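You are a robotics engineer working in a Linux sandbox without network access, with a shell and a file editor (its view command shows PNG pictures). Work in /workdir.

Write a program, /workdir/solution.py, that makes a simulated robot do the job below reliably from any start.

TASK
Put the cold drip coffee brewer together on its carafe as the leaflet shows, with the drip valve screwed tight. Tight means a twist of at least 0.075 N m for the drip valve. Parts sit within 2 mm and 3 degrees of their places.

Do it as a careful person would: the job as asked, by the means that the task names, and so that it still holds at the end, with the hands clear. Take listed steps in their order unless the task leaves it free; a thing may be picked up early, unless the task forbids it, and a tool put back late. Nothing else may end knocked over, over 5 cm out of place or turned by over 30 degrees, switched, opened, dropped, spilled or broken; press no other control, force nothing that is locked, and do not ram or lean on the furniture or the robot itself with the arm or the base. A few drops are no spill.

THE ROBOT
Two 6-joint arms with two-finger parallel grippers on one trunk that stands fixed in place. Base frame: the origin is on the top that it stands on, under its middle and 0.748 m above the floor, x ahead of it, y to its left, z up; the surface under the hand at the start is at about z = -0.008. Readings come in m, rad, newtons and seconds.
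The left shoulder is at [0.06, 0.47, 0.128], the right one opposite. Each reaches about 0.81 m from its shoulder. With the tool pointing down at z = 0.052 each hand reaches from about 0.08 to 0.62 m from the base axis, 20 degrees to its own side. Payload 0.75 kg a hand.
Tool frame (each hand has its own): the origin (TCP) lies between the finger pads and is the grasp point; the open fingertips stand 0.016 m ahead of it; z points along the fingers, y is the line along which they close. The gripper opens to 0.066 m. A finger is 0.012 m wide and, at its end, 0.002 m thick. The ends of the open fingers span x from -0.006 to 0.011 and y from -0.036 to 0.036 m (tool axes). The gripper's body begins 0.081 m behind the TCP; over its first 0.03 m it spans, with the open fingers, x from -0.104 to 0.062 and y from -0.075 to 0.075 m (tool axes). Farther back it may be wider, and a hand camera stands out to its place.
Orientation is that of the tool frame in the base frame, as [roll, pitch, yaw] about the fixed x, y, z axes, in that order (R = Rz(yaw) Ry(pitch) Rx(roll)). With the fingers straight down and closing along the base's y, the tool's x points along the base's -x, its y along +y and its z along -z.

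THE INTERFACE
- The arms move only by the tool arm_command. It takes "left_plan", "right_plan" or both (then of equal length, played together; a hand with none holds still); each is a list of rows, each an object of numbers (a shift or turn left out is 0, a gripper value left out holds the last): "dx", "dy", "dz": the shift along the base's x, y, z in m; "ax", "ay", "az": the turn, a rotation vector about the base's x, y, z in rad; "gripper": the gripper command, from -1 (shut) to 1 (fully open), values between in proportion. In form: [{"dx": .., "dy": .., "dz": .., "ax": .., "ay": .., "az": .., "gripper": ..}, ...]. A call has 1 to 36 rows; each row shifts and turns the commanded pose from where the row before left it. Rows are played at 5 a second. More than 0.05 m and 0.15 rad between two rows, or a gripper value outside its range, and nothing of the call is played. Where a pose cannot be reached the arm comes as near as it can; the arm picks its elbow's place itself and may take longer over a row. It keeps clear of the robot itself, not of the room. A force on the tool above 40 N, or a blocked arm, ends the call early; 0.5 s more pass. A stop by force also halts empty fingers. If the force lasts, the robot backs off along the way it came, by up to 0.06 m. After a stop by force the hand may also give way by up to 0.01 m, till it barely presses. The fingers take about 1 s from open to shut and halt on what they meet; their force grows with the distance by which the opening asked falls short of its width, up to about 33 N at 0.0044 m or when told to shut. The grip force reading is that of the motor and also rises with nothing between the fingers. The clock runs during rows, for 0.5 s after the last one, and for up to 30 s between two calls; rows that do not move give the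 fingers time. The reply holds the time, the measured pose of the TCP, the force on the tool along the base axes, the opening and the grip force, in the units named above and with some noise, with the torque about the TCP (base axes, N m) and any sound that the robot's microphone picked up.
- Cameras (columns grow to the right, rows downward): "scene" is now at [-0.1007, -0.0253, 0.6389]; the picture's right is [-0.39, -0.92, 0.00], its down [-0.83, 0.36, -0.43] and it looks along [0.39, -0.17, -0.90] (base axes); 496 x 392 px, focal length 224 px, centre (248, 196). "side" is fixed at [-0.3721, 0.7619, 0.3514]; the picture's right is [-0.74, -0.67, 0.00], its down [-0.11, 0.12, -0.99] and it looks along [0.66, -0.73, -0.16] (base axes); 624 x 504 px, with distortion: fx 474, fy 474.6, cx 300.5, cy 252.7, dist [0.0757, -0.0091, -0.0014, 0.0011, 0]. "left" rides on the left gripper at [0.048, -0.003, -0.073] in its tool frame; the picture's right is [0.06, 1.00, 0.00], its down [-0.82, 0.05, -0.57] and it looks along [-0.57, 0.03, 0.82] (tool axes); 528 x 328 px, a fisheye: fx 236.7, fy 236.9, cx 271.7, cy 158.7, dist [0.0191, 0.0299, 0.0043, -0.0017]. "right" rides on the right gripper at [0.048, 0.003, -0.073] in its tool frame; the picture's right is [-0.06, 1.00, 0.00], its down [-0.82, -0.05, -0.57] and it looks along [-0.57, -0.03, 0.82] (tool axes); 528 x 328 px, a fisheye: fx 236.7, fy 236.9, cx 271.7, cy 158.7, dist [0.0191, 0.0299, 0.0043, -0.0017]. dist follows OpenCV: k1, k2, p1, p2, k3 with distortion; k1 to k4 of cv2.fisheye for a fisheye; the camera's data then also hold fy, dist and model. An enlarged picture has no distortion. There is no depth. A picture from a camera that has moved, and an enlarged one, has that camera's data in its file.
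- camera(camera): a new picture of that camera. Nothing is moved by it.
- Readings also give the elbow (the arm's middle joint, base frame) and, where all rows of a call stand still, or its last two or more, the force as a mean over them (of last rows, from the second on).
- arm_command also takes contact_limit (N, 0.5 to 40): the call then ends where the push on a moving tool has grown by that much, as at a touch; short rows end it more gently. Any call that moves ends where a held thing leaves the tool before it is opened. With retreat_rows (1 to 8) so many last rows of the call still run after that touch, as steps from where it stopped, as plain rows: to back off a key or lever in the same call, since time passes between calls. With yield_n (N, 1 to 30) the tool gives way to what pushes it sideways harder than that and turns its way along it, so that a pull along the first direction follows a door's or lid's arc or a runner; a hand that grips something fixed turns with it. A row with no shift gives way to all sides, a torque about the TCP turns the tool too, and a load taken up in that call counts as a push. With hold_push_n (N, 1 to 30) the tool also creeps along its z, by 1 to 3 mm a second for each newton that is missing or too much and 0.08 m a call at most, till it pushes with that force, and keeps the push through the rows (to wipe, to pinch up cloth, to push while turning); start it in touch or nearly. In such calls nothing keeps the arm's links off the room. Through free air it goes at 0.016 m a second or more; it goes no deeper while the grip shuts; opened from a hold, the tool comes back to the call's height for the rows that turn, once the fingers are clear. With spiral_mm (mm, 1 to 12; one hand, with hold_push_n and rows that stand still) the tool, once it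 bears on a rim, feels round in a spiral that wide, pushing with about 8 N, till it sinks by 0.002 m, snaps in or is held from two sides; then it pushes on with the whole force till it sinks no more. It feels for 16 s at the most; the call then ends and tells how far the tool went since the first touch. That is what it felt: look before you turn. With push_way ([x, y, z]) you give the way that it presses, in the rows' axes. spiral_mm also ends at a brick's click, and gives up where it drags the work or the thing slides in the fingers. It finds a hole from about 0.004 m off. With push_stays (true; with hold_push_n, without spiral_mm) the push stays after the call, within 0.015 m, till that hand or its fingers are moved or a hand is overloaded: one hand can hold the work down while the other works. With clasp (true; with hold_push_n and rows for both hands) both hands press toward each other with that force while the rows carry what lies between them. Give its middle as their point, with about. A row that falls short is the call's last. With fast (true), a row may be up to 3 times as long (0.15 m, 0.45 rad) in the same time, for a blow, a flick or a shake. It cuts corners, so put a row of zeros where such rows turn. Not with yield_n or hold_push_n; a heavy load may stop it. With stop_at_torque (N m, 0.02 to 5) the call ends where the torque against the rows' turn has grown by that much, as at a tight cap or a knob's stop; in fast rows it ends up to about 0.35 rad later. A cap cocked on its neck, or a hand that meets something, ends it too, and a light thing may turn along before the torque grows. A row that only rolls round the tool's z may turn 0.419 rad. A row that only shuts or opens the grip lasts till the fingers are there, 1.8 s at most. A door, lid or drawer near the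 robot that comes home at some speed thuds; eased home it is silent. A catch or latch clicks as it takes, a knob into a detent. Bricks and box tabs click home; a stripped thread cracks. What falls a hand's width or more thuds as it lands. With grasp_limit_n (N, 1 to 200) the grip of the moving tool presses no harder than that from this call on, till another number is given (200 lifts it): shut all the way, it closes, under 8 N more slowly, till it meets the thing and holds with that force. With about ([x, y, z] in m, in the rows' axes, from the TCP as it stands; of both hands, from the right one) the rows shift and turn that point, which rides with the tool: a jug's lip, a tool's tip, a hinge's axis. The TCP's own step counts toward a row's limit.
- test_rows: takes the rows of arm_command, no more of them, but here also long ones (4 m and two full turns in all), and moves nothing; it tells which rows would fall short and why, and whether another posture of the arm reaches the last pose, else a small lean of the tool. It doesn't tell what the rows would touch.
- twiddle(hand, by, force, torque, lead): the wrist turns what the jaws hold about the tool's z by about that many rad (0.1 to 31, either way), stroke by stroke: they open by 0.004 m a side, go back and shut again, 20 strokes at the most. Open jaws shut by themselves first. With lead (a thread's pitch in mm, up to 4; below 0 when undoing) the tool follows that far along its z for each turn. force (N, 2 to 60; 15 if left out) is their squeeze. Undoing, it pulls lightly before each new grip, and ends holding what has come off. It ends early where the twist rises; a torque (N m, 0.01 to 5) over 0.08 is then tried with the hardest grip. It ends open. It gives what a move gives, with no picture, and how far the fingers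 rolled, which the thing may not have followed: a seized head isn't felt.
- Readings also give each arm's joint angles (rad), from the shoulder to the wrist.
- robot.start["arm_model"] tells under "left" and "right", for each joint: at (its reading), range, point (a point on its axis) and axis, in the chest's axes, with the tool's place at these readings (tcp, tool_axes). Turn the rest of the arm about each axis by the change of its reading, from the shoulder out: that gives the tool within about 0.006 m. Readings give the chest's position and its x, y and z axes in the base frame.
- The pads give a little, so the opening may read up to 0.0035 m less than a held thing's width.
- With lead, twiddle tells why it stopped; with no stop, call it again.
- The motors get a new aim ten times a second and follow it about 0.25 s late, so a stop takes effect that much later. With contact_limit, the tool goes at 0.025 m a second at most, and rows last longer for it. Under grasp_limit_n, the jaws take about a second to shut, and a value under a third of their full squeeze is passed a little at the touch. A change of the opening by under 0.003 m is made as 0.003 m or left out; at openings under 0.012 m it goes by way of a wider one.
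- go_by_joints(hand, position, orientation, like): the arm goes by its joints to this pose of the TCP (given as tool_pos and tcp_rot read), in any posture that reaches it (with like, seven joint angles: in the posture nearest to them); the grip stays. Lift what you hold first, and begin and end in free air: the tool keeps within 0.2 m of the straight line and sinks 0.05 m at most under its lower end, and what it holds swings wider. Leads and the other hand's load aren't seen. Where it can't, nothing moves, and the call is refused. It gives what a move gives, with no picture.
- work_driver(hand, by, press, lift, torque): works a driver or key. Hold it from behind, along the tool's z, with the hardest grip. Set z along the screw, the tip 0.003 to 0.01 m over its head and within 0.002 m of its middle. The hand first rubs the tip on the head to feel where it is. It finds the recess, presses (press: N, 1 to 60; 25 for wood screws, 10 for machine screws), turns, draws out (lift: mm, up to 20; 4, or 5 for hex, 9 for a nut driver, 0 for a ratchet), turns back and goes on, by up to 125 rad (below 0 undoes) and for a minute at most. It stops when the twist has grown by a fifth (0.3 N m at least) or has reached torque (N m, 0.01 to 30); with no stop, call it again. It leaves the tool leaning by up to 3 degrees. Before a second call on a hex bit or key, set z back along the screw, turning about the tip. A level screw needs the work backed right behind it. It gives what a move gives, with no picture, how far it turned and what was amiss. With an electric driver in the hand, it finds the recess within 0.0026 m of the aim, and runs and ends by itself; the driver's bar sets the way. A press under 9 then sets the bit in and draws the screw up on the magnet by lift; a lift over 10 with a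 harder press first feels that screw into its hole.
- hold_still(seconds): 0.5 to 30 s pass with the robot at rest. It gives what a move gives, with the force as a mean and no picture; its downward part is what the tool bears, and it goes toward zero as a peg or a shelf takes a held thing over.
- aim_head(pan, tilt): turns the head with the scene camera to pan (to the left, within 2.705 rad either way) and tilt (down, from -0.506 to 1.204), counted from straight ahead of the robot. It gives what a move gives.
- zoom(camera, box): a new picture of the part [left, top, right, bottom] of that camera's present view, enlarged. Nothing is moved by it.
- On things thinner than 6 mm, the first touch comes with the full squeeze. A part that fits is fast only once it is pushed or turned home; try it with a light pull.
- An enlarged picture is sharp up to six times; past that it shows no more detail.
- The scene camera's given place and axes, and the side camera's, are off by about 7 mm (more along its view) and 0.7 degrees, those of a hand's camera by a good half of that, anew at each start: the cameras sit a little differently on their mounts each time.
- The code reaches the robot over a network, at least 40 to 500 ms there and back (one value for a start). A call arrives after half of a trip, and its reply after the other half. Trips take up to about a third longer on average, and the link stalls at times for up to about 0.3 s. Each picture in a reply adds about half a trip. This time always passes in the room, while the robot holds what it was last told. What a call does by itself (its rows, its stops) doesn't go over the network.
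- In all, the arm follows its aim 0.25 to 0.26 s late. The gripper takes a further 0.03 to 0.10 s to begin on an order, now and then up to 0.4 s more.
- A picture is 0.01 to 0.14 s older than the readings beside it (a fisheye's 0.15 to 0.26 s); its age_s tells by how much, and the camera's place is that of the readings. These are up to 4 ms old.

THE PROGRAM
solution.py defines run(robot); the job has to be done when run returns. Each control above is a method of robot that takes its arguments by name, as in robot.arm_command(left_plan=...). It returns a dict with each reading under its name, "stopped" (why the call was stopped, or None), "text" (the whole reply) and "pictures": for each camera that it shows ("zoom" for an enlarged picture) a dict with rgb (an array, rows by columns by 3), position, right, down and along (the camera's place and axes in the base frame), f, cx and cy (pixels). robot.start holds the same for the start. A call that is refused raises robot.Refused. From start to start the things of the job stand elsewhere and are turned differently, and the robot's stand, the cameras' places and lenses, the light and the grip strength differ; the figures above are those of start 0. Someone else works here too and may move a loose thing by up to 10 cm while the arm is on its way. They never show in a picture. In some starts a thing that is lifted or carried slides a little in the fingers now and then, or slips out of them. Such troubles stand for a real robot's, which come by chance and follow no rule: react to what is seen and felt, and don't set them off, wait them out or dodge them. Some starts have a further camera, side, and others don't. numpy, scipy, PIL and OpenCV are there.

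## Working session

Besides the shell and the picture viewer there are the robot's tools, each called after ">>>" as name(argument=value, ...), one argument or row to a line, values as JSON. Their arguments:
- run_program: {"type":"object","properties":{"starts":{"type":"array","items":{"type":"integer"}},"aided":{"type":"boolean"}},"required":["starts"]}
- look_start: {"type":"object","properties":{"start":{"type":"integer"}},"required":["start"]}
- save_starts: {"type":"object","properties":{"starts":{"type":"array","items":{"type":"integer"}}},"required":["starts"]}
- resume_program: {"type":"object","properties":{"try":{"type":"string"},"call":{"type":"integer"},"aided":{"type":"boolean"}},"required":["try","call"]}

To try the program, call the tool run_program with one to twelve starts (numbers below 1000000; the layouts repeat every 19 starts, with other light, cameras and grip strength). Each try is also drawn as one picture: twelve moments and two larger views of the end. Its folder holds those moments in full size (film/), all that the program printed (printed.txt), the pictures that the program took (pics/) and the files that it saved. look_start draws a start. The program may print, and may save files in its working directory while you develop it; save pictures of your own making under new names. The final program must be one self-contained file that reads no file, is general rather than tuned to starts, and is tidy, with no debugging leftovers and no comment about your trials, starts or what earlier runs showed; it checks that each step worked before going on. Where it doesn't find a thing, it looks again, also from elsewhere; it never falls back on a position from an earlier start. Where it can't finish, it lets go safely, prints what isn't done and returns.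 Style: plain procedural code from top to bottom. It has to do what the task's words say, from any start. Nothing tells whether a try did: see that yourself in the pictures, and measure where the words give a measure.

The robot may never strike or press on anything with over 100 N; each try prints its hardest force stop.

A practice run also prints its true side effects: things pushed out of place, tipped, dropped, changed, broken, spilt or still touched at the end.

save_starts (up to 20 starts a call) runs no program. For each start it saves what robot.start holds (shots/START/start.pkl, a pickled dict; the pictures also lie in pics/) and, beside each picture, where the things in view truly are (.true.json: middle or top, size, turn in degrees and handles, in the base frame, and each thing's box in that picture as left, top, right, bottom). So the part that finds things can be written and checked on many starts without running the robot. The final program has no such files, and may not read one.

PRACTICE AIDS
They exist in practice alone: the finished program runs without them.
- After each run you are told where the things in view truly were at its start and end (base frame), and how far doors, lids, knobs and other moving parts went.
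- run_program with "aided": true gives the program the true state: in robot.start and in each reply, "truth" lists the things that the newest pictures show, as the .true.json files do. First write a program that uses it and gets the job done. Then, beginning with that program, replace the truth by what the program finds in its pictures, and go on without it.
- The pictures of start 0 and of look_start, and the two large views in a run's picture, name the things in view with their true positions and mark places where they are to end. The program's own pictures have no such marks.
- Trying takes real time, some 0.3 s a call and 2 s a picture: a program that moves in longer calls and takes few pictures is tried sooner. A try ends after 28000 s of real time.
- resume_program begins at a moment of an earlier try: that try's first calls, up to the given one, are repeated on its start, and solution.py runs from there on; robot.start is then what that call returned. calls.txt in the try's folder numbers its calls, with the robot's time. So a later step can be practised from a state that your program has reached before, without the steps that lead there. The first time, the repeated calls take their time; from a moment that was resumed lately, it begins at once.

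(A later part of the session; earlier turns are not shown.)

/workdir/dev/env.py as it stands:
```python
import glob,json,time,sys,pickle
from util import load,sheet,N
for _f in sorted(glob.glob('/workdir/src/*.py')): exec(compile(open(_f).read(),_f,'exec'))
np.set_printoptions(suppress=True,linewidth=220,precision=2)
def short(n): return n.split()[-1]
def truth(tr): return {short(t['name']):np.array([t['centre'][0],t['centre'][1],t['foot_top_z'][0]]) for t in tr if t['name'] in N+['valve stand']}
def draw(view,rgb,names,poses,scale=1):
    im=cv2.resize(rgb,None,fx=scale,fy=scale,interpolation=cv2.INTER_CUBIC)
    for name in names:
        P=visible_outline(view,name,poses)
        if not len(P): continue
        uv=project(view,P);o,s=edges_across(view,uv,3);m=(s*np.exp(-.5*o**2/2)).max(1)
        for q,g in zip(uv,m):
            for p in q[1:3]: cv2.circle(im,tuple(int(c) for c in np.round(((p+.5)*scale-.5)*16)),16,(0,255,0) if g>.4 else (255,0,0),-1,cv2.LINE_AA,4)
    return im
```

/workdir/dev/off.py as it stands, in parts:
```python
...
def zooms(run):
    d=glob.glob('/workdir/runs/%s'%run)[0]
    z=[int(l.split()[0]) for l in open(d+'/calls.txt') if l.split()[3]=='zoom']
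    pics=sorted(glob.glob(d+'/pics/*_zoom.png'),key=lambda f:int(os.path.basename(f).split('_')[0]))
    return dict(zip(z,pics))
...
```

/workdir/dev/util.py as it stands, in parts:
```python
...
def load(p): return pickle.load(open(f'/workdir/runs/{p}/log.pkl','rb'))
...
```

>>> run_program(
  starts=[69,70,71,72,73,74,75,76,77,78,79,80],
)

```text
start 69: the program ran to its end; ended at 666 s after 420 calls; force stops 0; side effects: none; picture: runs/044_start69/film.png
truly, at the start (base frame, m): glass carafe middle [0.112, -0.251, 0.038], turned -156.0 degrees; wooden collar middle [0.208, -0.007, 0.007], turned 89.0 degrees; grounds basket middle [0.39, -0.032, 0.021], turned 41.0 degrees; mesh filter middle [0.195, 0.102, 0.015], turned 31.0 degrees; drip spreader middle [0.428, -0.126, 0.004], turned -93.0 degrees; drip tank middle [0.333, -0.252, 0.048], turned -20.0 degrees; wooden tank lid middle [0.29, -0.139, 0.008], turned 83.0 degrees; drip valve middle [0.267, -0.375, 0.051], turned 74.0 degrees; arcade stick case middle [0.419, 0.561, 0.041], turned -101.0 degrees; small black button middle [0.359, 0.369, 0.008], turned 79.0 degrees; shaft sleeve middle [0.445, 0.348, 0.018], turned 79.0 degrees; small black button middle [0.299, 0.38, 0.008], turned 79.0 degrees; small black button middle [0.348, 0.309, 0.008], turned 79.0 degrees; dust washer middle [0.435, 0.291, 0.016], turned 79.0 degrees; small orange button middle [0.288, 0.32, 0.008], turned 79.0 degrees; peg board middle [0.434, 0.289, 0.008], turned -101.0 degrees
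truly, at the end (base frame, m): glass carafe middle [0.113, -0.251, 0.038], turned -157.0 degrees; wooden collar middle [0.112, -0.252, 0.084], turned 96.0 degrees; grounds basket middle [0.112, -0.252, 0.072], turned -101.0 degrees; mesh filter middle [0.113, -0.252, 0.069], turned -13.0 degrees; drip spreader middle [0.112, -0.253, 0.101], turned 166.0 degrees; drip tank middle [0.112, -0.253, 0.139], turned -84.0 degrees; wooden tank lid middle [0.112, -0.254, 0.198], turned 102.0 degrees; drip valve middle [0.112, -0.253, 0.179], turned 28.0 degrees; tea set leaflet middle [0.317, -0.656, 0.128], turned -101.0 degrees; valve stand middle [0.261, -0.377, 0.018], turned -101.0 degrees; small black button middle [0.299, 0.38, 0.008], turned 79.0 degrees; small black button middle [0.359, 0.369, 0.008], turned 79.0 degrees; small orange button middle [0.288, 0.32, 0.008], turned 79.0 degrees; arcade stick case middle [0.419, 0.561, 0.041], turned -101.0 degrees; small black button middle [0.348, 0.309, 0.008], turned 79.0 degrees; small black button middle [0.276, 0.26, 0.008], turned 79.0 degrees
The brewer is put together and its valve is tight.

start 70: the program ran to its end; ended at 761 s after 412 calls; force stops 0; side effects: none; picture: runs/044_start70/film.png
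truly, at the start (base frame, m): glass carafe middle [0.383, -0.109, 0.038], turned -50.0 degrees; wooden collar middle [0.24, -0.166, 0.007], turned 8.0 degrees; grounds basket middle [0.283, -0.012, 0.021], turned -91.0 degrees; mesh filter middle [0.238, 0.074, 0.015], turned 80.0 degrees; drip spreader middle [0.187, -0.013, 0.004], turned 78.0 degrees; drip tank middle [0.372, -0.334, 0.048], turned 138.0 degrees; wooden tank lid middle [0.121, -0.109, 0.008], turned 2.0 degrees; drip valve middle [0.158, -0.309, 0.051], turned 62.0 degrees; ball top middle [0.415, 0.258, 0.02], turned 81.0 degrees; brewer leaflet middle [0.579, -0.079, 0.128], turned -97.0 degrees; small orange button middle [0.328, 0.278, 0.008], turned 81.0 degrees; valve stand middle [0.159, -0.309, 0.018], turned -118.0 degrees; small black button middle [0.268, 0.288, 0.008], turned 81.0 degrees; dust washer middle [0.425, 0.323, 0.016], turned 81.0 degrees; peg board middle [0.425, 0.321, 0.008], turned -99.0 degrees; small black button middle [0.337, 0.339, 0.008], turned 81.0 degrees
truly, at the end (base frame, m): glass carafe middle [0.267, -0.287, 0.038], turned -130.0 degrees; wooden collar middle [0.268, -0.286, 0.084], turned -15.0 degrees; grounds basket middle [0.268, -0.287, 0.072], turned 176.0 degrees; mesh filter middle [0.268, -0.287, 0.069], turned 19.0 degrees; drip spreader middle [0.268, -0.286, 0.101], turned 56.0 degrees; drip tank middle [0.268, -0.286, 0.139], turned 21.0 degrees; wooden tank lid middle [0.268, -0.287, 0.198], turned -44.0 degrees; drip valve middle [0.268, -0.286, 0.179], turned 44.0 degrees; tea set leaflet middle [0.334, -0.627, 0.128], turned -99.0 degrees; small black button middle [0.287, 0.409, 0.008], turned 81.0 degrees; small black button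 middle [0.347, 0.399, 0.008], turned 81.0 degrees; small orange button middle [0.277, 0.348, 0.008], turned 81.0 degrees; small black button middle [0.337, 0.339, 0.008], turned 81.0 degrees; small black button middle [0.268, 0.288, 0.008], turned 81.0 degrees; arcade stick case middle [0.402, 0.593, 0.041], turned -99.0 degrees; shaft sleeve middle [0.434, 0.38, 0.018], turned 81.0 degrees
The brewer is put together and its valve is tight.

start 71: the program ran to its end; ended at 850 s after 430 calls; force stops 0; side effects: none; picture: runs/044_start71/film.png
truly, at the start (base frame, m): glass carafe middle [0.279, -0.215, 0.04], turned 155.0 degrees; wooden collar middle [0.176, 0.147, 0.009], turned 109.0 degrees; grounds basket middle [0.303, -0.07, 0.023], turned -171.0 degrees; mesh filter middle [0.447, 0.041, 0.017], turned -83.0 degrees; drip spreader middle [0.171, -0.116, 0.006], turned 152.0 degrees; drip tank middle [0.193, 0.006, 0.05], turned 65.0 degrees; wooden tank lid middle [0.396, -0.222, 0.01], turned -124.0 degrees; drip valve middle [0.168, -0.382, 0.053], turned 81.0 degrees; arcade stick case middle [0.388, 0.538, 0.043], turned -100.0 degrees; valve stand middle [0.169, -0.382, 0.02], turned -99.0 degrees; shaft sleeve middle [0.418, 0.325, 0.02], turned 80.0 degrees; small black button middle [0.331, 0.345, 0.01], turned 80.0 degrees; small black button middle [0.271, 0.355, 0.01], turned 80.0 degrees; dust washer middle [0.409, 0.268, 0.018], turned 80.0 degrees; small black button middle [0.321, 0.285, 0.01], turned 80.0 degrees; tea set leaflet middle [0.308, -0.68, 0.13], turned -100.0 degrees
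truly, at the end (base frame, m): glass carafe middle [0.279, -0.216, 0.04], turned 155.0 degrees; wooden collar middle [0.279, -0.216, 0.086], turned 110.0 degrees; grounds basket middle [0.279, -0.216, 0.074], turned 177.0 degrees; mesh filter middle [0.28, -0.215, 0.071], turned 59.0 degrees; drip spreader middle [0.279, -0.215, 0.103], turned 130.0 degrees; drip tank middle [0.279, -0.216, 0.141], turned 34.0 degrees; wooden tank lid middle [0.279, -0.216, 0.2], turned 140.0 degrees; drip valve middle [0.279, -0.216, 0.181], turned -127.0 degrees; tea set leaflet middle [0.308, -0.68, 0.13], turned -100.0 degrees; small black button middle [0.271, 0.355, 0.01], turned 80.0 degrees; valve stand middle [0.169, -0.382, 0.02], turned -99.0 degrees; arcade stick case middle [0.388, 0.538, 0.043], turned -100.0 degrees; small black button middle [0.331, 0.345, 0.01], turned 80.0 degrees; small orange button middle [0.261, 0.295, 0.01], turned 80.0 degrees; small black button middle [0.321, 0.285, 0.01], turned 80.0 degrees; shaft sleeve middle [0.418, 0.325, 0.02], turned 80.0 degrees
The brewer is put together and its valve is tight.

start 72: the program ran to its end; ended at 795 s after 404 calls; force stops 0; side effects: none; picture: runs/044_start72/film.png
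truly, at the start (base frame, m): glass carafe middle [0.205, -0.105, 0.039], turned -40.0 degrees; wooden collar middle [0.252, 0.026, 0.008], turned -84.0 degrees; grounds basket middle [0.335, -0.077, 0.023], turned 5.0 degrees; mesh filter middle [0.259, 0.209, 0.017], turned 19.0 degrees; drip spreader middle [0.425, 0.15, 0.005], turned -179.0 degrees; drip tank middle [0.414, -0.176, 0.05], turned 18.0 degrees; wooden tank lid middle [0.431, 0.013, 0.01], turned -44.0 degrees; drip valve middle [0.233, -0.288, 0.052], turned 59.0 degrees; ball top middle [0.398, 0.272, 0.021], turned 89.0 degrees; valve stand middle [0.234, -0.288, 0.019], turned -121.0 degrees; small orange button middle [0.309, 0.281, 0.009], turned 89.0 degrees; small black button middle [0.248, 0.283, 0.009], turned 89.0 degrees; dust washer middle [0.4, 0.338, 0.018], turned 89.0 degrees; small black button middle [0.311, 0.342, 0.009], turned 89.0 degrees; peg board middle [0.4, 0.336, 0.009], turned -91.0 degrees; brewer leaflet middle [0.628, -0.079, 0.129], turned -91.0 degrees
truly, at the end (base frame, m): glass carafe middle [0.206, -0.106, 0.039], turned -42.0 degrees; wooden collar middle [0.206, -0.106, 0.085], turned -86.0 degrees; grounds basket middle [0.206, -0.105, 0.074], turned 14.0 degrees; mesh filter middle [0.206, -0.106, 0.071], turned -32.0 degrees; drip spreader middle [0.206, -0.105, 0.103], turned 40.0 degrees; drip tank middle [0.206, -0.106, 0.141], turned -53.0 degrees; wooden tank lid middle [0.206, -0.105, 0.2], turned -99.0 degrees; drip valve middle [0.206, -0.106, 0.18], turned -28.0 degrees; small black button middle [0.251, 0.405, 0.009], turned 89.0 degrees; small black button middle [0.312, 0.403, 0.009], turned 89.0 degrees; small orange button middle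 [0.25, 0.344, 0.009], turned 89.0 degrees; small black button middle [0.311, 0.342, 0.009], turned 89.0 degrees; shaft sleeve middle [0.401, 0.396, 0.019], turned 89.0 degrees; tea set leaflet middle [0.435, -0.615, 0.129], turned -91.0 degrees; arcade stick case middle [0.341, 0.603, 0.042], turned -91.0 degrees; dust washer middle [0.4, 0.338, 0.018], turned 89.0 degrees
The brewer is put together and its valve is tight.

start 73: the program ran to its end; ended at 780 s after 408 calls; force stops 0; side effects: none; picture: runs/044_start73/film.png
truly, at the start (base frame, m): glass carafe middle [0.377, -0.1, 0.043], turned -128.0 degrees; wooden collar middle [0.325, 0.077, 0.012], turned -105.0 degrees; grounds basket middle [0.438, 0.13, 0.026], turned 123.0 degrees; mesh filter middle [0.46, 0.043, 0.02], turned 112.0 degrees; drip spreader middle [0.214, 0.088, 0.009], turned 67.0 degrees; drip tank middle [0.214, -0.165, 0.053], turned -2.0 degrees; wooden tank lid middle [0.14, -0.036, 0.013], turned -169.0 degrees; drip valve middle [0.327, -0.28, 0.056], turned 121.0 degrees; small orange button middle [0.32, 0.301, 0.013], turned 87.0 degrees; ball top middle [0.408, 0.289, 0.025], turned 87.0 degrees; small black button middle [0.259, 0.304, 0.013], turned 87.0 degrees; small black button middle [0.323, 0.361, 0.013], turned 87.0 degrees; dust washer middle [0.412, 0.355, 0.021], turned 87.0 degrees; valve stand middle [0.328, -0.279, 0.023], turned -59.0 degrees; small orange button middle [0.262, 0.365, 0.013], turned 87.0 degrees; peg board middle [0.412, 0.353, 0.013], turned -93.0 degrees
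truly, at the end (base frame, m): glass carafe middle [0.2, -0.303, 0.043], turned -132.0 degrees; wooden collar middle [0.2, -0.302, 0.089], turned -134.0 degrees; grounds basket middle [0.2, -0.302, 0.077], turned 33.0 degrees; mesh filter middle [0.2, -0.302, 0.074], turned 72.0 degrees; drip spreader middle [0.2, -0.301, 0.106], turned 65.0 degrees; drip tank middle [0.2, -0.303, 0.144], turned -25.0 degrees; wooden tank lid middle [0.2, -0.303, 0.203], turned -143.0 degrees; drip valve middle [0.2, -0.303, 0.184], turned 28.0 degrees; small black button middle [0.266, 0.426, 0.013], turned 87.0 degrees; tea set leaflet middle [0.419, -0.599, 0.133], turned -93.0 degrees; small black button middle [0.326, 0.422, 0.013], turned 87.0 degrees; small orange button middle [0.262, 0.365, 0.013], turned 87.0 degrees; small black button middle [0.323, 0.361, 0.013], turned 87.0 degrees; shaft sleeve middle [0.415, 0.413, 0.023], turned 87.0 degrees; small black button middle [0.259, 0.304, 0.013], turned 87.0 degrees; small orange button middle [0.32, 0.301, 0.013], turned 87.0 degrees
The brewer is put together and its valve is tight.

start 74: the program did not end by itself; ended at 316 s after 191 calls; force stops 0; side effects: none; picture: runs/044_start74/film.png
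truly, at the start (base frame, m): glass carafe middle [0.275, 0.007, 0.039], turned -64.0 degrees; wooden collar middle [0.152, 0.163, 0.008], turned 80.0 degrees; grounds basket middle [0.373, 0.121, 0.023], turned 84.0 degrees; mesh filter middle [0.478, 0.141, 0.017], turned -71.0 degrees; drip spreader middle [0.415, -0.007, 0.005], turned -101.0 degrees; drip tank middle [0.27, -0.194, 0.05], turned -162.0 degrees; wooden tank lid middle [0.399, -0.1, 0.01], turned 114.0 degrees; drip valve middle [0.376, -0.216, 0.052], turned 91.0 degrees; valve stand middle [0.377, -0.216, 0.019], turned -89.0 degrees; ball top middle [0.399, 0.274, 0.021], turned 90.0 degrees; small orange button middle [0.31, 0.281, 0.009], turned 90.0 degrees; small black button middle [0.249, 0.282, 0.009], turned 90.0 degrees; small black button middle [0.311, 0.342, 0.009], turned 90.0 degrees; dust washer middle [0.4, 0.34, 0.018], turned 90.0 degrees; small orange button middle [0.25, 0.343, 0.009], turned 90.0 degrees; peg board middle [0.4, 0.338, 0.009], turned -90.0 degrees
truly, at the end (base frame, m): glass carafe middle [0.119, -0.137, 0.039], turned -77.0 degrees; wooden collar middle [0.119, -0.137, 0.085], turned 58.0 degrees; grounds basket middle [0.315, -0.005, 0.023], turned -15.0 degrees; mesh filter middle [0.478, 0.141, 0.017], turned -71.0 degrees; drip spreader middle [0.415, -0.007, 0.005], turned -101.0 degrees; drip tank middle [0.27, -0.194, 0.05], turned -162.0 degrees; wooden tank lid middle [0.399, -0.1, 0.01], turned 114.0 degrees; drip valve middle [0.376, -0.216, 0.052], turned 91.0 degrees; valve stand middle [0.377, -0.216, 0.019], turned -89.0 degrees; small orange button middle [0.31, 0.281, 0.009], turned 90.0 degrees; ball top middle [0.399, 0.274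, 0.021], turned 90.0 degrees; small black button middle [0.249, 0.282, 0.009], turned 90.0 degrees; brewer leaflet middle [0.618, -0.132, 0.13], turned -88.0 degrees; tea set leaflet middle [0.45, -0.613, 0.13], turned -90.0 degrees; small black button middle [0.311, 0.342, 0.009], turned 90.0 degrees; dust washer middle [0.4, 0.34, 0.018], turned 90.0 degrees

start 75: the program ran to its end; ended at 640 s after 372 calls; force stops 0; side effects: none; picture: runs/044_start75/film.png
truly, at the start (base frame, m): glass carafe middle [0.217, -0.216, 0.036], turned -30.0 degrees; wooden collar middle [0.136, 0.103, 0.005], turned 14.0 degrees; grounds basket middle [0.174, -0.009, 0.019], turned 36.0 degrees; mesh filter middle [0.357, 0.04, 0.013], turned 56.0 degrees; drip spreader middle [0.267, 0.083, 0.002], turned -111.0 degrees; drip tank middle [0.359, -0.083, 0.046], turned 81.0 degrees; wooden tank lid middle [0.448, -0.246, 0.006], turned 132.0 degrees; drip valve middle [0.351, -0.216, 0.049], turned 98.0 degrees; shaft sleeve middle [0.415, 0.43, 0.016], turned 89.0 degrees; small black button middle [0.326, 0.437, 0.006], turned 89.0 degrees; dust washer middle [0.414, 0.372, 0.014], turned 89.0 degrees; peg board middle [0.414, 0.37, 0.006], turned -91.0 degrees; small black button middle [0.325, 0.376, 0.006], turned 89.0 degrees; small black button middle [0.265, 0.438, 0.006], turned 89.0 degrees; ball top middle [0.413, 0.306, 0.018], turned 89.0 degrees; small orange button middle [0.264, 0.377, 0.006], turned 89.0 degrees
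truly, at the end (base frame, m): glass carafe middle [0.217, -0.216, 0.036], turned -31.0 degrees; wooden collar middle [0.217, -0.217, 0.082], turned -90.0 degrees; grounds basket middle [0.217, -0.217, 0.07], turned 14.0 degrees; mesh filter middle [0.216, -0.217, 0.067], turned 72.0 degrees; drip spreader middle [0.217, -0.217, 0.099], turned -123.0 degrees; drip tank middle [0.217, -0.218, 0.137], turned 10.0 degrees; wooden tank lid middle [0.217, -0.218, 0.196], turned 12.0 degrees; drip valve middle [0.217, -0.218, 0.177], turned 97.0 degrees; small black button middle [0.265, 0.438, 0.006], turned 89.0 degrees; small black button middle [0.326, 0.437, 0.006], turned 89.0 degrees; small orange button middle [0.264, 0.377, 0.006], turned 89.0 degrees; tea set leaflet middle [0.452, -0.581, 0.126], turned -91.0 degrees; small black button middle [0.325, 0.376, 0.006], turned 89.0 degrees; shaft sleeve middle [0.415, 0.43, 0.016], turned 89.0 degrees; small black button middle [0.263, 0.316, 0.006], turned 89.0 degrees; small orange button middle [0.324, 0.315, 0.006], turned 89.0 degrees
The brewer is put together and its valve is tight.

start 76: the program ran to its end; ended at 706 s after 370 calls; force stops 0; side effects: none; picture: runs/044_start76/film.png
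truly, at the start (base frame, m): glass carafe middle [0.133, -0.227, 0.038], turned -19.0 degrees; wooden collar middle [0.184, -0.097, 0.007], turned 153.0 degrees; grounds basket middle [0.292, -0.099, 0.022], turned 164.0 degrees; mesh filter middle [0.335, 0.04, 0.016], turned 157.0 degrees; drip spreader middle [0.444, 0.006, 0.004], turned -74.0 degrees; drip tank middle [0.319, -0.276, 0.049], turned -141.0 degrees; wooden tank lid middle [0.191, -0.365, 0.009], turned 86.0 degrees; drip valve middle [0.352, -0.43, 0.051], turned 57.0 degrees; arcade stick case middle [0.361, 0.508, 0.041], turned -96.0 degrees; valve stand middle [0.353, -0.431, 0.018], turned -123.0 degrees; shaft sleeve middle [0.405, 0.297, 0.018], turned 84.0 degrees; small black button middle [0.317, 0.312, 0.008], turned 84.0 degrees; arcade stick leaflet middle [0.663, 0.477, 0.129], turned -96.0 degrees; small black button middle [0.256, 0.318, 0.008], turned 84.0 degrees; dust washer middle [0.399, 0.24, 0.017], turned 84.0 degrees; small black button middle [0.311, 0.251, 0.008], turned 84.0 degrees
truly, at the end (base frame, m): glass carafe middle [0.134, -0.227, 0.038], turned -20.0 degrees; wooden collar middle [0.134, -0.228, 0.084], turned 151.0 degrees; grounds basket middle [0.134, -0.228, 0.073], turned 173.0 degrees; mesh filter middle [0.134, -0.228, 0.07], turned 106.0 degrees; drip spreader middle [0.133, -0.228, 0.102], turned -24.0 degrees; drip tank middle [0.133, -0.228, 0.14], turned -109.0 degrees; wooden tank lid middle [0.132, -0.228, 0.199], turned 158.0 degrees; drip valve middle [0.133, -0.228, 0.179], turned -2.0 degrees; arcade stick case middle [0.361, 0.508, 0.041], turned -96.0 degrees; valve stand middle [0.353, -0.431, 0.018], turned -123.0 degrees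; small black button middle [0.256, 0.318, 0.008], turned 84.0 degrees; small black button middle [0.317, 0.312, 0.008], turned 84.0 degrees; tea set leaflet middle [0.36, -0.713, 0.129], turned -96.0 degrees; small orange button middle [0.25, 0.257, 0.008], turned 84.0 degrees; shaft sleeve middle [0.405, 0.297, 0.018], turned 84.0 degrees; small black button middle [0.311, 0.251, 0.008], turned 84.0 degrees
The brewer is put together and its valve is tight.

start 77: the program ran to its end; ended at 567 s after 335 calls; force stops 0; side effects: none; picture: runs/044_start77/film.png
truly, at the start (base frame, m): glass carafe middle [0.302, -0.255, 0.033], turned 84.0 degrees; wooden collar middle [0.238, -0.096, 0.002], turned -61.0 degrees; grounds basket middle [0.362, -0.151, 0.017], turned 119.0 degrees; mesh filter middle [0.373, 0.045, 0.01], turned -122.0 degrees; drip spreader middle [0.388, -0.063, -0.001], turned 115.0 degrees; drip tank middle [0.188, -0.223, 0.043], turned -110.0 degrees; wooden tank lid middle [0.027, -0.163, 0.003], turned -34.0 degrees; drip valve middle [0.271, -0.466, 0.046], turned 93.0 degrees; arcade stick case middle [0.411, 0.461, 0.036], turned -104.0 degrees; valve stand middle [0.272, -0.466, 0.013], turned -87.0 degrees; small black button middle [0.339, 0.273, 0.003], turned 76.0 degrees; shaft sleeve middle [0.424, 0.246, 0.013], turned 76.0 degrees; small black button middle [0.28, 0.287, 0.003], turned 76.0 degrees; tea set leaflet middle [0.238, -0.748, 0.123], turned -104.0 degrees; brewer leaflet middle [0.522, -0.238, 0.123], turned -102.0 degrees; arcade stick leaflet middle [0.705, 0.388, 0.123], turned -104.0 degrees
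truly, at the end (base frame, m): glass carafe middle [0.302, -0.255, 0.033], turned 83.0 degrees; wooden collar middle [0.302, -0.255, 0.079], turned -81.0 degrees; grounds basket middle [0.302, -0.255, 0.068], turned 178.0 degrees; mesh filter middle [0.301, -0.256, 0.064], turned -122.0 degrees; drip spreader middle [0.302, -0.255, 0.096], turned 94.0 degrees; drip tank middle [0.303, -0.255, 0.134], turned -56.0 degrees; wooden tank lid middle [0.303, -0.256, 0.193], turned 38.0 degrees; drip valve middle [0.303, -0.255, 0.174], turned 89.0 degrees; valve stand middle [0.272, -0.466, 0.013], turned -87.0 degrees; arcade stick case middle [0.411, 0.461, 0.036], turned -104.0 degrees; small black button middle [0.28, 0.287, 0.003], turned 76.0 degrees; tea set leaflet middle [0.238, -0.748, 0.123], turned -104.0 degrees; small black button middle [0.339, 0.273, 0.003], turned 76.0 degrees; small orange button middle [0.265, 0.228, 0.003], turned 76.0 degrees; small black button middle [0.324, 0.213, 0.003], turned 76.0 degrees; shaft sleeve middle [0.424, 0.246, 0.013], turned 76.0 degrees
The brewer is put together and its valve is tight.

start 78: the program ran to its end; ended at 1065 s after 531 calls; force stops 0; side effects: none; picture: runs/044_start78/film.png
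truly, at the start (base frame, m): glass carafe middle [0.373, -0.097, 0.036], turned 129.0 degrees; wooden collar middle [0.253, 0.038, 0.005], turned -109.0 degrees; grounds basket middle [0.441, 0.026, 0.02], turned 142.0 degrees; mesh filter middle [0.145, 0.18, 0.014], turned 52.0 degrees; drip spreader middle [0.348, 0.144, 0.002], turned 22.0 degrees; drip tank middle [0.42, -0.253, 0.047], turned -100.0 degrees; wooden tank lid middle [0.14, -0.138, 0.007], turned -71.0 degrees; drip valve middle [0.25, -0.282, 0.049], turned 81.0 degrees; ball top middle [0.428, 0.253, 0.018], turned 86.0 degrees; small orange button middle [0.339, 0.267, 0.006], turned 86.0 degrees; small black button middle [0.279, 0.271, 0.006], turned 86.0 degrees; valve stand middle [0.251, -0.282, 0.016], turned -99.0 degrees; small black button middle [0.344, 0.327, 0.006], turned 86.0 degrees; dust washer middle [0.432, 0.319, 0.015], turned 86.0 degrees; small orange button middle [0.283, 0.332, 0.006], turned 86.0 degrees; peg board middle [0.432, 0.317, 0.006], turned -94.0 degrees
truly, at the end (base frame, m): glass carafe middle [0.275, -0.153, 0.036], turned 105.0 degrees; wooden collar middle [0.275, -0.153, 0.082], turned -135.0 degrees; grounds basket middle [0.275, -0.154, 0.071], turned 101.0 degrees; mesh filter middle [0.275, -0.153, 0.068], turned 2.0 degrees; drip spreader middle [0.275, -0.154, 0.1], turned -26.0 degrees; drip tank middle [0.275, -0.153, 0.138], turned 169.0 degrees; wooden tank lid middle [0.274, -0.153, 0.197], turned -55.0 degrees; drip valve middle [0.275, -0.153, 0.177], turned 51.0 degrees; small black button middle [0.287, 0.393, 0.006], turned 86.0 degrees; small black button middle [0.348, 0.388, 0.006], turned 86.0 degrees; small orange button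 middle [0.283, 0.332, 0.006], turned 86.0 degrees; tea set leaflet middle [0.422, -0.635, 0.126], turned -94.0 degrees; arcade stick case middle [0.387, 0.586, 0.039], turned -94.0 degrees; small black button middle [0.344, 0.327, 0.006], turned 86.0 degrees; shaft sleeve middle [0.437, 0.377, 0.016], turned 86.0 degrees; small black button middle [0.279, 0.271, 0.006], turned 86.0 degrees
The brewer is put together and its valve is tight.

start 79: the program ran to its end; ended at 478 s after 329 calls; force stops 4, the hardest at 55 N; side effects: wj basket is still touched; picture: runs/044_start79/film.png
truly, at the start (base frame, m): glass carafe middle [0.343, 0.034, 0.041], turned -132.0 degrees; wooden collar middle [0.107, 0.099, 0.01], turned -92.0 degrees; grounds basket middle [0.25, -0.087, 0.025], turned 64.0 degrees; mesh filter middle [0.205, 0.195, 0.018], turned 172.0 degrees; drip spreader middle [0.133, -0.013, 0.007], turned 99.0 degrees; drip tank middle [0.407, -0.326, 0.051], turned 76.0 degrees; wooden tank lid middle [0.314, -0.173, 0.011], turned -8.0 degrees; drip valve middle [0.268, -0.31, 0.054], turned 116.0 degrees; tea set leaflet middle [0.434, -0.636, 0.131], turned -88.0 degrees; ball top middle [0.345, 0.248, 0.023], turned 92.0 degrees; brewer leaflet middle [0.564, -0.099, 0.131], turned -85.0 degrees; valve stand middle [0.269, -0.31, 0.021], turned -64.0 degrees; small orange button middle [0.256, 0.252, 0.011], turned 92.0 degrees; small black button middle [0.195, 0.25, 0.011], turned 92.0 degrees; dust washer middle [0.343, 0.314, 0.019], turned 92.0 degrees; peg board middle [0.343, 0.312, 0.011], turned -88.0 degrees
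truly, at the end (base frame, m): glass carafe middle [0.144, -0.171, 0.041], turned -163.0 degrees; wooden collar middle [0.144, -0.17, 0.087], turned 97.0 degrees; grounds basket middle [0.208, -0.035, 0.025], turned 70.0 degrees; mesh filter middle [0.212, -0.049, 0.046], turned -154.0 degrees; drip spreader middle [0.147, -0.323, 0.007], turned 165.0 degrees; drip tank middle [0.407, -0.326, 0.051], turned 76.0 degrees; wooden tank lid middle [0.314, -0.173, 0.011], turned -8.0 degrees; drip valve middle [0.268, -0.31, 0.054], turned 116.0 degrees; small black button middle [0.195, 0.25, 0.011], turned 92.0 degrees; valve stand middle [0.269, -0.31, 0.021], turned -64.0 degrees; small orange button middle [0.256, 0.252, 0.011], turned 92.0 degrees; arcade stick case middle [0.269, 0.575, 0.044], turned -88.0 degrees; small black button middle [0.252, 0.374, 0.011], turned 92.0 degrees; small black button middle [0.191, 0.372, 0.011], turned 92.0 degrees; shaft sleeve middle [0.341, 0.372, 0.021], turned 92.0 degrees; ball top middle [0.345, 0.248, 0.023], turned 92.0 degrees
Not done: fit the spreader, fit the tank, fit the lid, fit the valve, screw the valve tight (the spreader is not in the hand as it should be).
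Not done: clear the hands (stopped in row 3 (right hand): the force on the tool passed its limit at 55 N (the readings are from after the stop); the commanded pose is now the measured one).

start 80: the program ran to its end; ended at 727 s after 414 calls; force stops 0; side effects: none; picture: runs/044_start80/film.png
truly, at the start (base frame, m): glass carafe middle [0.221, -0.065, 0.035], turned 18.0 degrees; wooden collar middle [0.174, -0.255, 0.004], turned -137.0 degrees; grounds basket middle [0.143, 0.062, 0.019], turned 151.0 degrees; mesh filter middle [0.406, 0.012, 0.013], turned -133.0 degrees; drip spreader middle [0.255, 0.05, 0.001], turned 111.0 degrees; drip tank middle [0.351, -0.084, 0.046], turned -13.0 degrees; wooden tank lid middle [0.409, -0.288, 0.006], turned 93.0 degrees; drip valve middle [0.284, -0.271, 0.048], turned 92.0 degrees; valve stand middle [0.285, -0.271, 0.015], turned -88.0 degrees; brewer leaflet middle [0.561, 0.014, 0.125], turned -97.0 degrees; ball top middle [0.392, 0.287, 0.017], turned 87.0 degrees; small orange button middle [0.304, 0.299, 0.005], turned 87.0 degrees; small black button middle [0.243, 0.302, 0.005], turned 87.0 degrees; dust washer middle [0.396, 0.353, 0.014], turned 87.0 degrees; small black button middle [0.307, 0.36, 0.005], turned 87.0 degrees; peg board middle [0.396, 0.351, 0.005], turned -93.0 degrees
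truly, at the end (base frame, m): glass carafe middle [0.124, -0.123, 0.035], turned 30.0 degrees; wooden collar middle [0.124, -0.122, 0.081], turned 133.0 degrees; grounds basket middle [0.125, -0.122, 0.07], turned -76.0 degrees; mesh filter middle [0.124, -0.123, 0.067], turned -50.0 degrees; drip spreader middle [0.125, -0.122, 0.099], turned -46.0 degrees; drip tank middle [0.125, -0.121, 0.137], turned -20.0 degrees; wooden tank lid middle [0.125, -0.122, 0.196], turned 1.0 degrees; drip valve middle [0.125, -0.121, 0.176], turned 110.0 degrees; small black button middle [0.25, 0.424, 0.005], turned 87.0 degrees; tea set leaflet middle [0.4, -0.601, 0.125], turned -93.0 degrees; small black button middle [0.31, 0.421, 0.005], turned 87.0 degrees; small orange button middle [0.246, 0.363, 0.005], turned 87.0 degrees; small black button middle [0.307, 0.36, 0.005], turned 87.0 degrees; shaft sleeve middle [0.399, 0.411, 0.015], turned 87.0 degrees; small black button middle [0.243, 0.302, 0.005], turned 87.0 degrees; arcade stick case middle [0.346, 0.619, 0.038], turned -93.0 degrees
The brewer is put together and its valve is tight.
```

```bash
cd /workdir; ls -la --time-style=full-iso runs/044_start74 | head; cat runs/044_start74/printed.txt; tail -12 runs/044_start74/calls.txt; ls -l --time-style=full-iso runs/044_start74/pics | tail -2; for d in runs/044_start*; do echo $d: $(grep -E "hold_still|aim_head" $d/calls.txt | awk '{printf "%s%s ", substr($4,1,1), $1}') end $(tail -1 $d/calls.txt | cut -d' ' -f1) $(stat -c %y $d/calls.txt | cut -c12-19); done
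```

```text
total 1676
drwxr-xr-x   4 agent agent    4096 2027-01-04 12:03:33.357878804 +0000 .
drwxr-xr-x 129 agent agent    4096 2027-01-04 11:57:14.225860679 +0000 ..
-rw-r--r--   1 agent agent    4001 1970-01-01 00:00:00.000000000 +0000 calls.txt
drwxr-xr-x   2 agent agent    4096 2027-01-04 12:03:33.329878803 +0000 film
-rw-r--r--   1 agent agent 1629657 1970-01-01 00:00:00.000000000 +0000 film.png
drwxr-xr-x   2 agent agent    4096 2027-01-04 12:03:15.826704786 +0000 pics
-rw-r--r--   1 agent agent       0 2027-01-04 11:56:58.202422103 +0000 printed.txt
-rw-r--r--   1 agent agent   65176 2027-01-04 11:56:57.836780368 +0000 solution.py
180 300.1 s arm_command
181 300.2 s zoom
182 302.8 s arm_command
183 303.9 s arm_command
184 305.3 s arm_command
185 306.6 s arm_command
186 308.2 s arm_command
187 310.3 s arm_command
188 311.5 s arm_command
189 314.2 s arm_command
190 315.4 s arm_command
191 315.5 s zoom
-rw-r--r-- 1 agent agent    195 1970-01-01 00:00:00.000000000 +0000 219_zoom.json
-rw-r--r-- 1 agent agent 418999 1970-01-01 00:00:00.000000000 +0000 219_zoom.png
runs/044_start69: a5 h99 h101 a104 h222 h224 a230 h317 h319 a325 end 420 00:00:00
runs/044_start70: a5 h26 h28 a31 h114 h116 a122 end 412 00:00:00
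runs/044_start71: a5 h38 h43 a46 h111 h113 a120 end 430 00:00:00
runs/044_start72: a5 end 404 00:00:00
runs/044_start73: a5 h60 h62 a65 end 408 00:00:00
runs/044_start74: a5 h32 h34 a38 end 191 00:00:00
runs/044_start75: a5 h126 h128 a131 end 372 00:00:00
runs/044_start76: a5 h163 h165 a168 end 370 00:00:00
runs/044_start77: a5 end 335 00:00:00
runs/044_start78: a5 h28 h30 a33 h128 h133 a136 h157 h161 a164 end 531 00:00:00
runs/044_start79: a5 h218 h220 h227 h229 h234 h236 h241 h243 h248 h250 h255 h257 h262 h264 h271 h273 h278 h280 h285 h287 h292 h294 h301 h303 h310 h312 h322 h324 end 329 00:00:00
runs/044_start80: a5 h64 h66 a72 end 414 00:00:00
```

```bash
cd /workdir && cat > dev/hs.py <<'P'
import sys;sys.path.insert(0,'/workdir/dev')
from off import *
from PIL import ImageDraw
Z=zooms(sys.argv[1]);a,b=map(int,sys.argv[2:4])
L=[(c,f) for c,f in Z.items() if a<=c<=b and json.load(open(f[:-4]+'.json'))['position'][2]<.55]
n=6;W=Image.new('RGB',(n*256,160*((len(L)+n-1)//n)))
for k,(c,f) in enumerate(L):
    im=Image.open(f).resize((254,158));ImageDraw.Draw(im).text((3,3),str(c),fill=(255,255,0));W.paste(im,(k%n*256,k//n*160))
W.save('/tmp/hs.png');print(len(L))
P
python3 dev/hs.py 044_start79 85 329
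```

```text
47
```

View /tmp/hs.png

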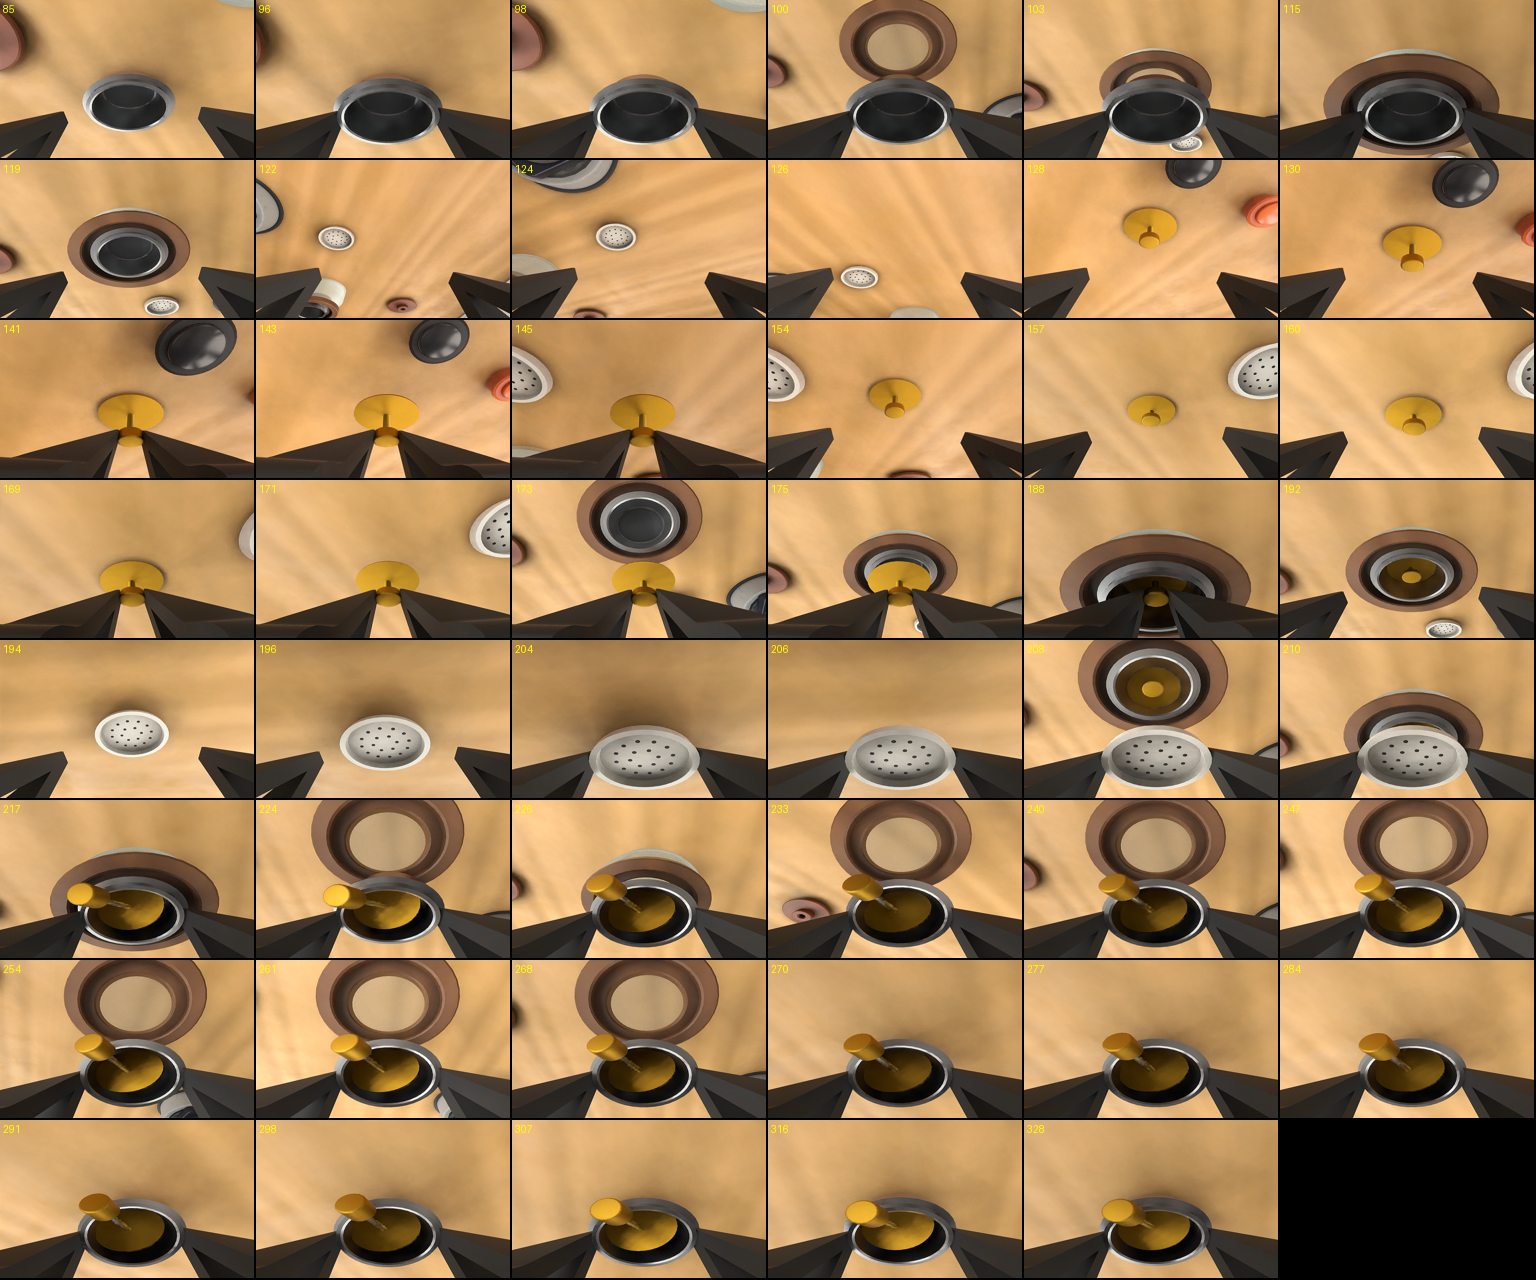

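```bash
cd /workdir && cat > dev/peek.py <<'P'
import numpy as np
def run(robot):
    s=robot.start
    print(s['right_tool_pos'],s['right_wrist_force'],s['right_finger_gap'],s['right_gripper_force'],s['text'][:100].replace('\n',' '),[l for l in s['text'].split('\n') if 'sound' in l or 'heard' in l])
    o=robot.zoom(camera='right',box=[150,0,390,150])
    for t in o['truth']:
        if t['name'].split()[-1] in('carafe','collar','basket','filter','spreader'): print(t['name'].split()[-1],t['centre'],t['foot_top_z'],t.get('tilt'),t['yaw'])
P
cp dev/peek.py solution.py
```

```text
(no output)
```

>>> resume_program(
  try="044_start79",
  call=215,
  aided=true,
)

```text
start 79: the program ran to its end; ended at 342 s after 1 calls; force stops 0; side effects: wj basket is still touched; picture: runs/045_start79/film.png
truly, at the start (base frame, m): glass carafe middle [0.343, 0.034, 0.041], turned -132.0 degrees; wooden collar middle [0.107, 0.099, 0.01], turned -92.0 degrees; grounds basket middle [0.25, -0.087, 0.025], turned 64.0 degrees; mesh filter middle [0.205, 0.195, 0.018], turned 172.0 degrees; drip spreader middle [0.133, -0.013, 0.007], turned 99.0 degrees; drip tank middle [0.407, -0.326, 0.051], turned 76.0 degrees; wooden tank lid middle [0.314, -0.173, 0.011], turned -8.0 degrees; drip valve middle [0.268, -0.31, 0.054], turned 116.0 degrees; tea set leaflet middle [0.434, -0.636, 0.131], turned -88.0 degrees; ball top middle [0.345, 0.248, 0.023], turned 92.0 degrees; brewer leaflet middle [0.564, -0.099, 0.131], turned -85.0 degrees; valve stand middle [0.269, -0.31, 0.021], turned -64.0 degrees; small orange button middle [0.256, 0.252, 0.011], turned 92.0 degrees; small black button middle [0.195, 0.25, 0.011], turned 92.0 degrees; dust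 washer middle [0.343, 0.314, 0.019], turned 92.0 degrees; peg board middle [0.343, 0.312, 0.011], turned -88.0 degrees
truly, at the end (base frame, m): glass carafe middle [0.144, -0.171, 0.041], turned -163.0 degrees; wooden collar middle [0.144, -0.17, 0.087], turned 94.0 degrees; grounds basket middle [0.144, -0.171, 0.083], turned 76.0 degrees; mesh filter middle [0.152, -0.185, 0.104], turned -145.0 degrees; drip spreader middle [0.147, -0.323, 0.007], turned 165.0 degrees; drip tank middle [0.407, -0.326, 0.051], turned 76.0 degrees; wooden tank lid middle [0.314, -0.173, 0.011], turned -8.0 degrees; drip valve middle [0.268, -0.31, 0.054], turned 116.0 degrees; valve stand middle [0.269, -0.31, 0.021], turned -64.0 degrees; arcade stick case middle [0.269, 0.575, 0.044], turned -88.0 degrees; small black button middle [0.252, 0.374, 0.011], turned 92.0 degrees; small black button middle [0.191, 0.372, 0.011], turned 92.0 degrees; shaft sleeve middle [0.341, 0.372, 0.021], turned 92.0 degrees; small black button middle [0.254, 0.313, 0.011], turned 92.0 degrees; small orange button middle [0.193, 0.311, 0.011], turned 92.0 degrees; dust washer middle [0.343, 0.314, 0.019], turned 92.0 degrees
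[0.1455, -0.1657, 0.1179] [-0.3, 1.6, 5.7] 0.0462 22.5 time_s: 341.7 left_tool_pos: [0.2393, 0.4646, 0.2984] left_tcp_rot: [-3.105, -0.026, 3.07] left_wris []
carafe [0.144, -0.171, 0.041] [-0.002, 0.083] 0 -163.0
collar [0.144, -0.17, 0.087] [0.075, 0.098] 0 94.0
basket [0.144, -0.171, 0.083] [0.055, 0.111] 3 76.0
filter [0.152, -0.185, 0.104] [0.074, 0.133] 42 -145.0
spreader [0.147, -0.323, 0.007] [-0.002, 0.015] 180 165.0
```

>>> resume_program(
  try="044_start79",
  call=216,
  aided=true,
)

```text
start 79: the program ran to its end; ended at 343 s after 1 calls; force stops 0; side effects: wj basket is still touched; picture: runs/046_start79/film.png
truly, at the start (base frame, m): glass carafe middle [0.343, 0.034, 0.041], turned -132.0 degrees; wooden collar middle [0.107, 0.099, 0.01], turned -92.0 degrees; grounds basket middle [0.25, -0.087, 0.025], turned 64.0 degrees; mesh filter middle [0.205, 0.195, 0.018], turned 172.0 degrees; drip spreader middle [0.133, -0.013, 0.007], turned 99.0 degrees; drip tank middle [0.407, -0.326, 0.051], turned 76.0 degrees; wooden tank lid middle [0.314, -0.173, 0.011], turned -8.0 degrees; drip valve middle [0.268, -0.31, 0.054], turned 116.0 degrees; tea set leaflet middle [0.434, -0.636, 0.131], turned -88.0 degrees; ball top middle [0.345, 0.248, 0.023], turned 92.0 degrees; brewer leaflet middle [0.564, -0.099, 0.131], turned -85.0 degrees; valve stand middle [0.269, -0.31, 0.021], turned -64.0 degrees; small orange button middle [0.256, 0.252, 0.011], turned 92.0 degrees; small black button middle [0.195, 0.25, 0.011], turned 92.0 degrees; dust washer middle [0.343, 0.314, 0.019], turned 92.0 degrees; peg board middle [0.343, 0.312, 0.011], turned -88.0 degrees
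truly, at the end (base frame, m): glass carafe middle [0.144, -0.171, 0.041], turned -163.0 degrees; wooden collar middle [0.144, -0.17, 0.087], turned 94.0 degrees; grounds basket middle [0.144, -0.169, 0.081], turned 76.0 degrees; mesh filter middle [0.152, -0.184, 0.102], turned -145.0 degrees; drip spreader middle [0.147, -0.323, 0.007], turned 165.0 degrees; drip tank middle [0.407, -0.326, 0.051], turned 76.0 degrees; wooden tank lid middle [0.314, -0.173, 0.011], turned -8.0 degrees; drip valve middle [0.268, -0.31, 0.054], turned 116.0 degrees; valve stand middle [0.269, -0.31, 0.021], turned -64.0 degrees; arcade stick case middle [0.269, 0.575, 0.044], turned -88.0 degrees; small black button middle [0.252, 0.374, 0.011], turned 92.0 degrees; small black button middle [0.191, 0.372, 0.011], turned 92.0 degrees; shaft sleeve middle [0.341, 0.372, 0.021], turned 92.0 degrees; small black button middle [0.254, 0.313, 0.011], turned 92.0 degrees; small orange button middle [0.193, 0.311, 0.011], turned 92.0 degrees; dust washer middle [0.343, 0.314, 0.019], turned 92.0 degrees
[0.1458, -0.1645, 0.1166] [0.3, 0.7, 6.1] 0.0462 22.5 time_s: 342.7 left_tool_pos: [0.2393, 0.4646, 0.2984] left_tcp_rot: [-3.105, -0.026, 3.07] left_wris []
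carafe [0.144, -0.171, 0.041] [-0.002, 0.083] 0 -163.0
collar [0.144, -0.17, 0.087] [0.075, 0.098] 0 94.0
basket [0.144, -0.169, 0.081] [0.053, 0.11] 3 76.0
filter [0.152, -0.184, 0.102] [0.072, 0.132] 42 -145.0
spreader [0.147, -0.323, 0.007] [-0.002, 0.015] 180 165.0
```

>>> resume_program(
  try="044_start79",
  call=213,
  aided=true,
)

```text
start 79: the program ran to its end; ended at 340 s after 1 calls; force stops 0; side effects: wj basket is still touched; picture: runs/047_start79/film.png
truly, at the start (base frame, m): glass carafe middle [0.343, 0.034, 0.041], turned -132.0 degrees; wooden collar middle [0.107, 0.099, 0.01], turned -92.0 degrees; grounds basket middle [0.25, -0.087, 0.025], turned 64.0 degrees; mesh filter middle [0.205, 0.195, 0.018], turned 172.0 degrees; drip spreader middle [0.133, -0.013, 0.007], turned 99.0 degrees; drip tank middle [0.407, -0.326, 0.051], turned 76.0 degrees; wooden tank lid middle [0.314, -0.173, 0.011], turned -8.0 degrees; drip valve middle [0.268, -0.31, 0.054], turned 116.0 degrees; tea set leaflet middle [0.434, -0.636, 0.131], turned -88.0 degrees; ball top middle [0.345, 0.248, 0.023], turned 92.0 degrees; brewer leaflet middle [0.564, -0.099, 0.131], turned -85.0 degrees; valve stand middle [0.269, -0.31, 0.021], turned -64.0 degrees; small orange button middle [0.256, 0.252, 0.011], turned 92.0 degrees; small black button middle [0.195, 0.25, 0.011], turned 92.0 degrees; dust washer middle [0.343, 0.314, 0.019], turned 92.0 degrees; peg board middle [0.343, 0.312, 0.011], turned -88.0 degrees
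truly, at the end (base frame, m): glass carafe middle [0.144, -0.171, 0.041], turned -163.0 degrees; wooden collar middle [0.144, -0.17, 0.087], turned 94.0 degrees; grounds basket middle [0.144, -0.17, 0.087], turned 76.0 degrees; mesh filter middle [0.152, -0.184, 0.107], turned -145.0 degrees; drip spreader middle [0.115, -0.288, 0.068], turned 116.0 degrees; drip tank middle [0.407, -0.326, 0.051], turned 76.0 degrees; wooden tank lid middle [0.314, -0.173, 0.011], turned -8.0 degrees; drip valve middle [0.268, -0.31, 0.054], turned 116.0 degrees; valve stand middle [0.269, -0.31, 0.021], turned -64.0 degrees; arcade stick case middle [0.269, 0.575, 0.044], turned -88.0 degrees; small black button middle [0.252, 0.374, 0.011], turned 92.0 degrees; small black button middle [0.191, 0.372, 0.011], turned 92.0 degrees; shaft sleeve middle [0.341, 0.372, 0.021], turned 92.0 degrees; small black button middle [0.254, 0.313, 0.011], turned 92.0 degrees; small orange button middle [0.193, 0.311, 0.011], turned 92.0 degrees; dust washer middle [0.343, 0.314, 0.019], turned 92.0 degrees
[0.1455, -0.1653, 0.1231] [-0.8, -0.5, 4.2] 0.0464 20.0 time_s: 339.6 left_tool_pos: [0.2393, 0.4646, 0.2984] left_tcp_rot: [-3.105, -0.026, 3.07] left_wris []
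carafe [0.144, -0.171, 0.041] [-0.002, 0.083] 0 -163.0
collar [0.144, -0.17, 0.087] [0.075, 0.098] 0 94.0
basket [0.144, -0.17, 0.087] [0.058, 0.115] 3 76.0
filter [0.152, -0.185, 0.115] [0.09, 0.139] 96 -150.0
spreader [0.126, -0.252, 0.146] [0.119, 0.174] 129 146.0
```

```bash
cd /workdir && python3 -c "
from PIL import Image
im=Image.open('/tmp/retries.png');print(im.size);im.crop((0,0,1560,800)).save('/tmp/retries.png')"
```

```text
(1560, 960)
```

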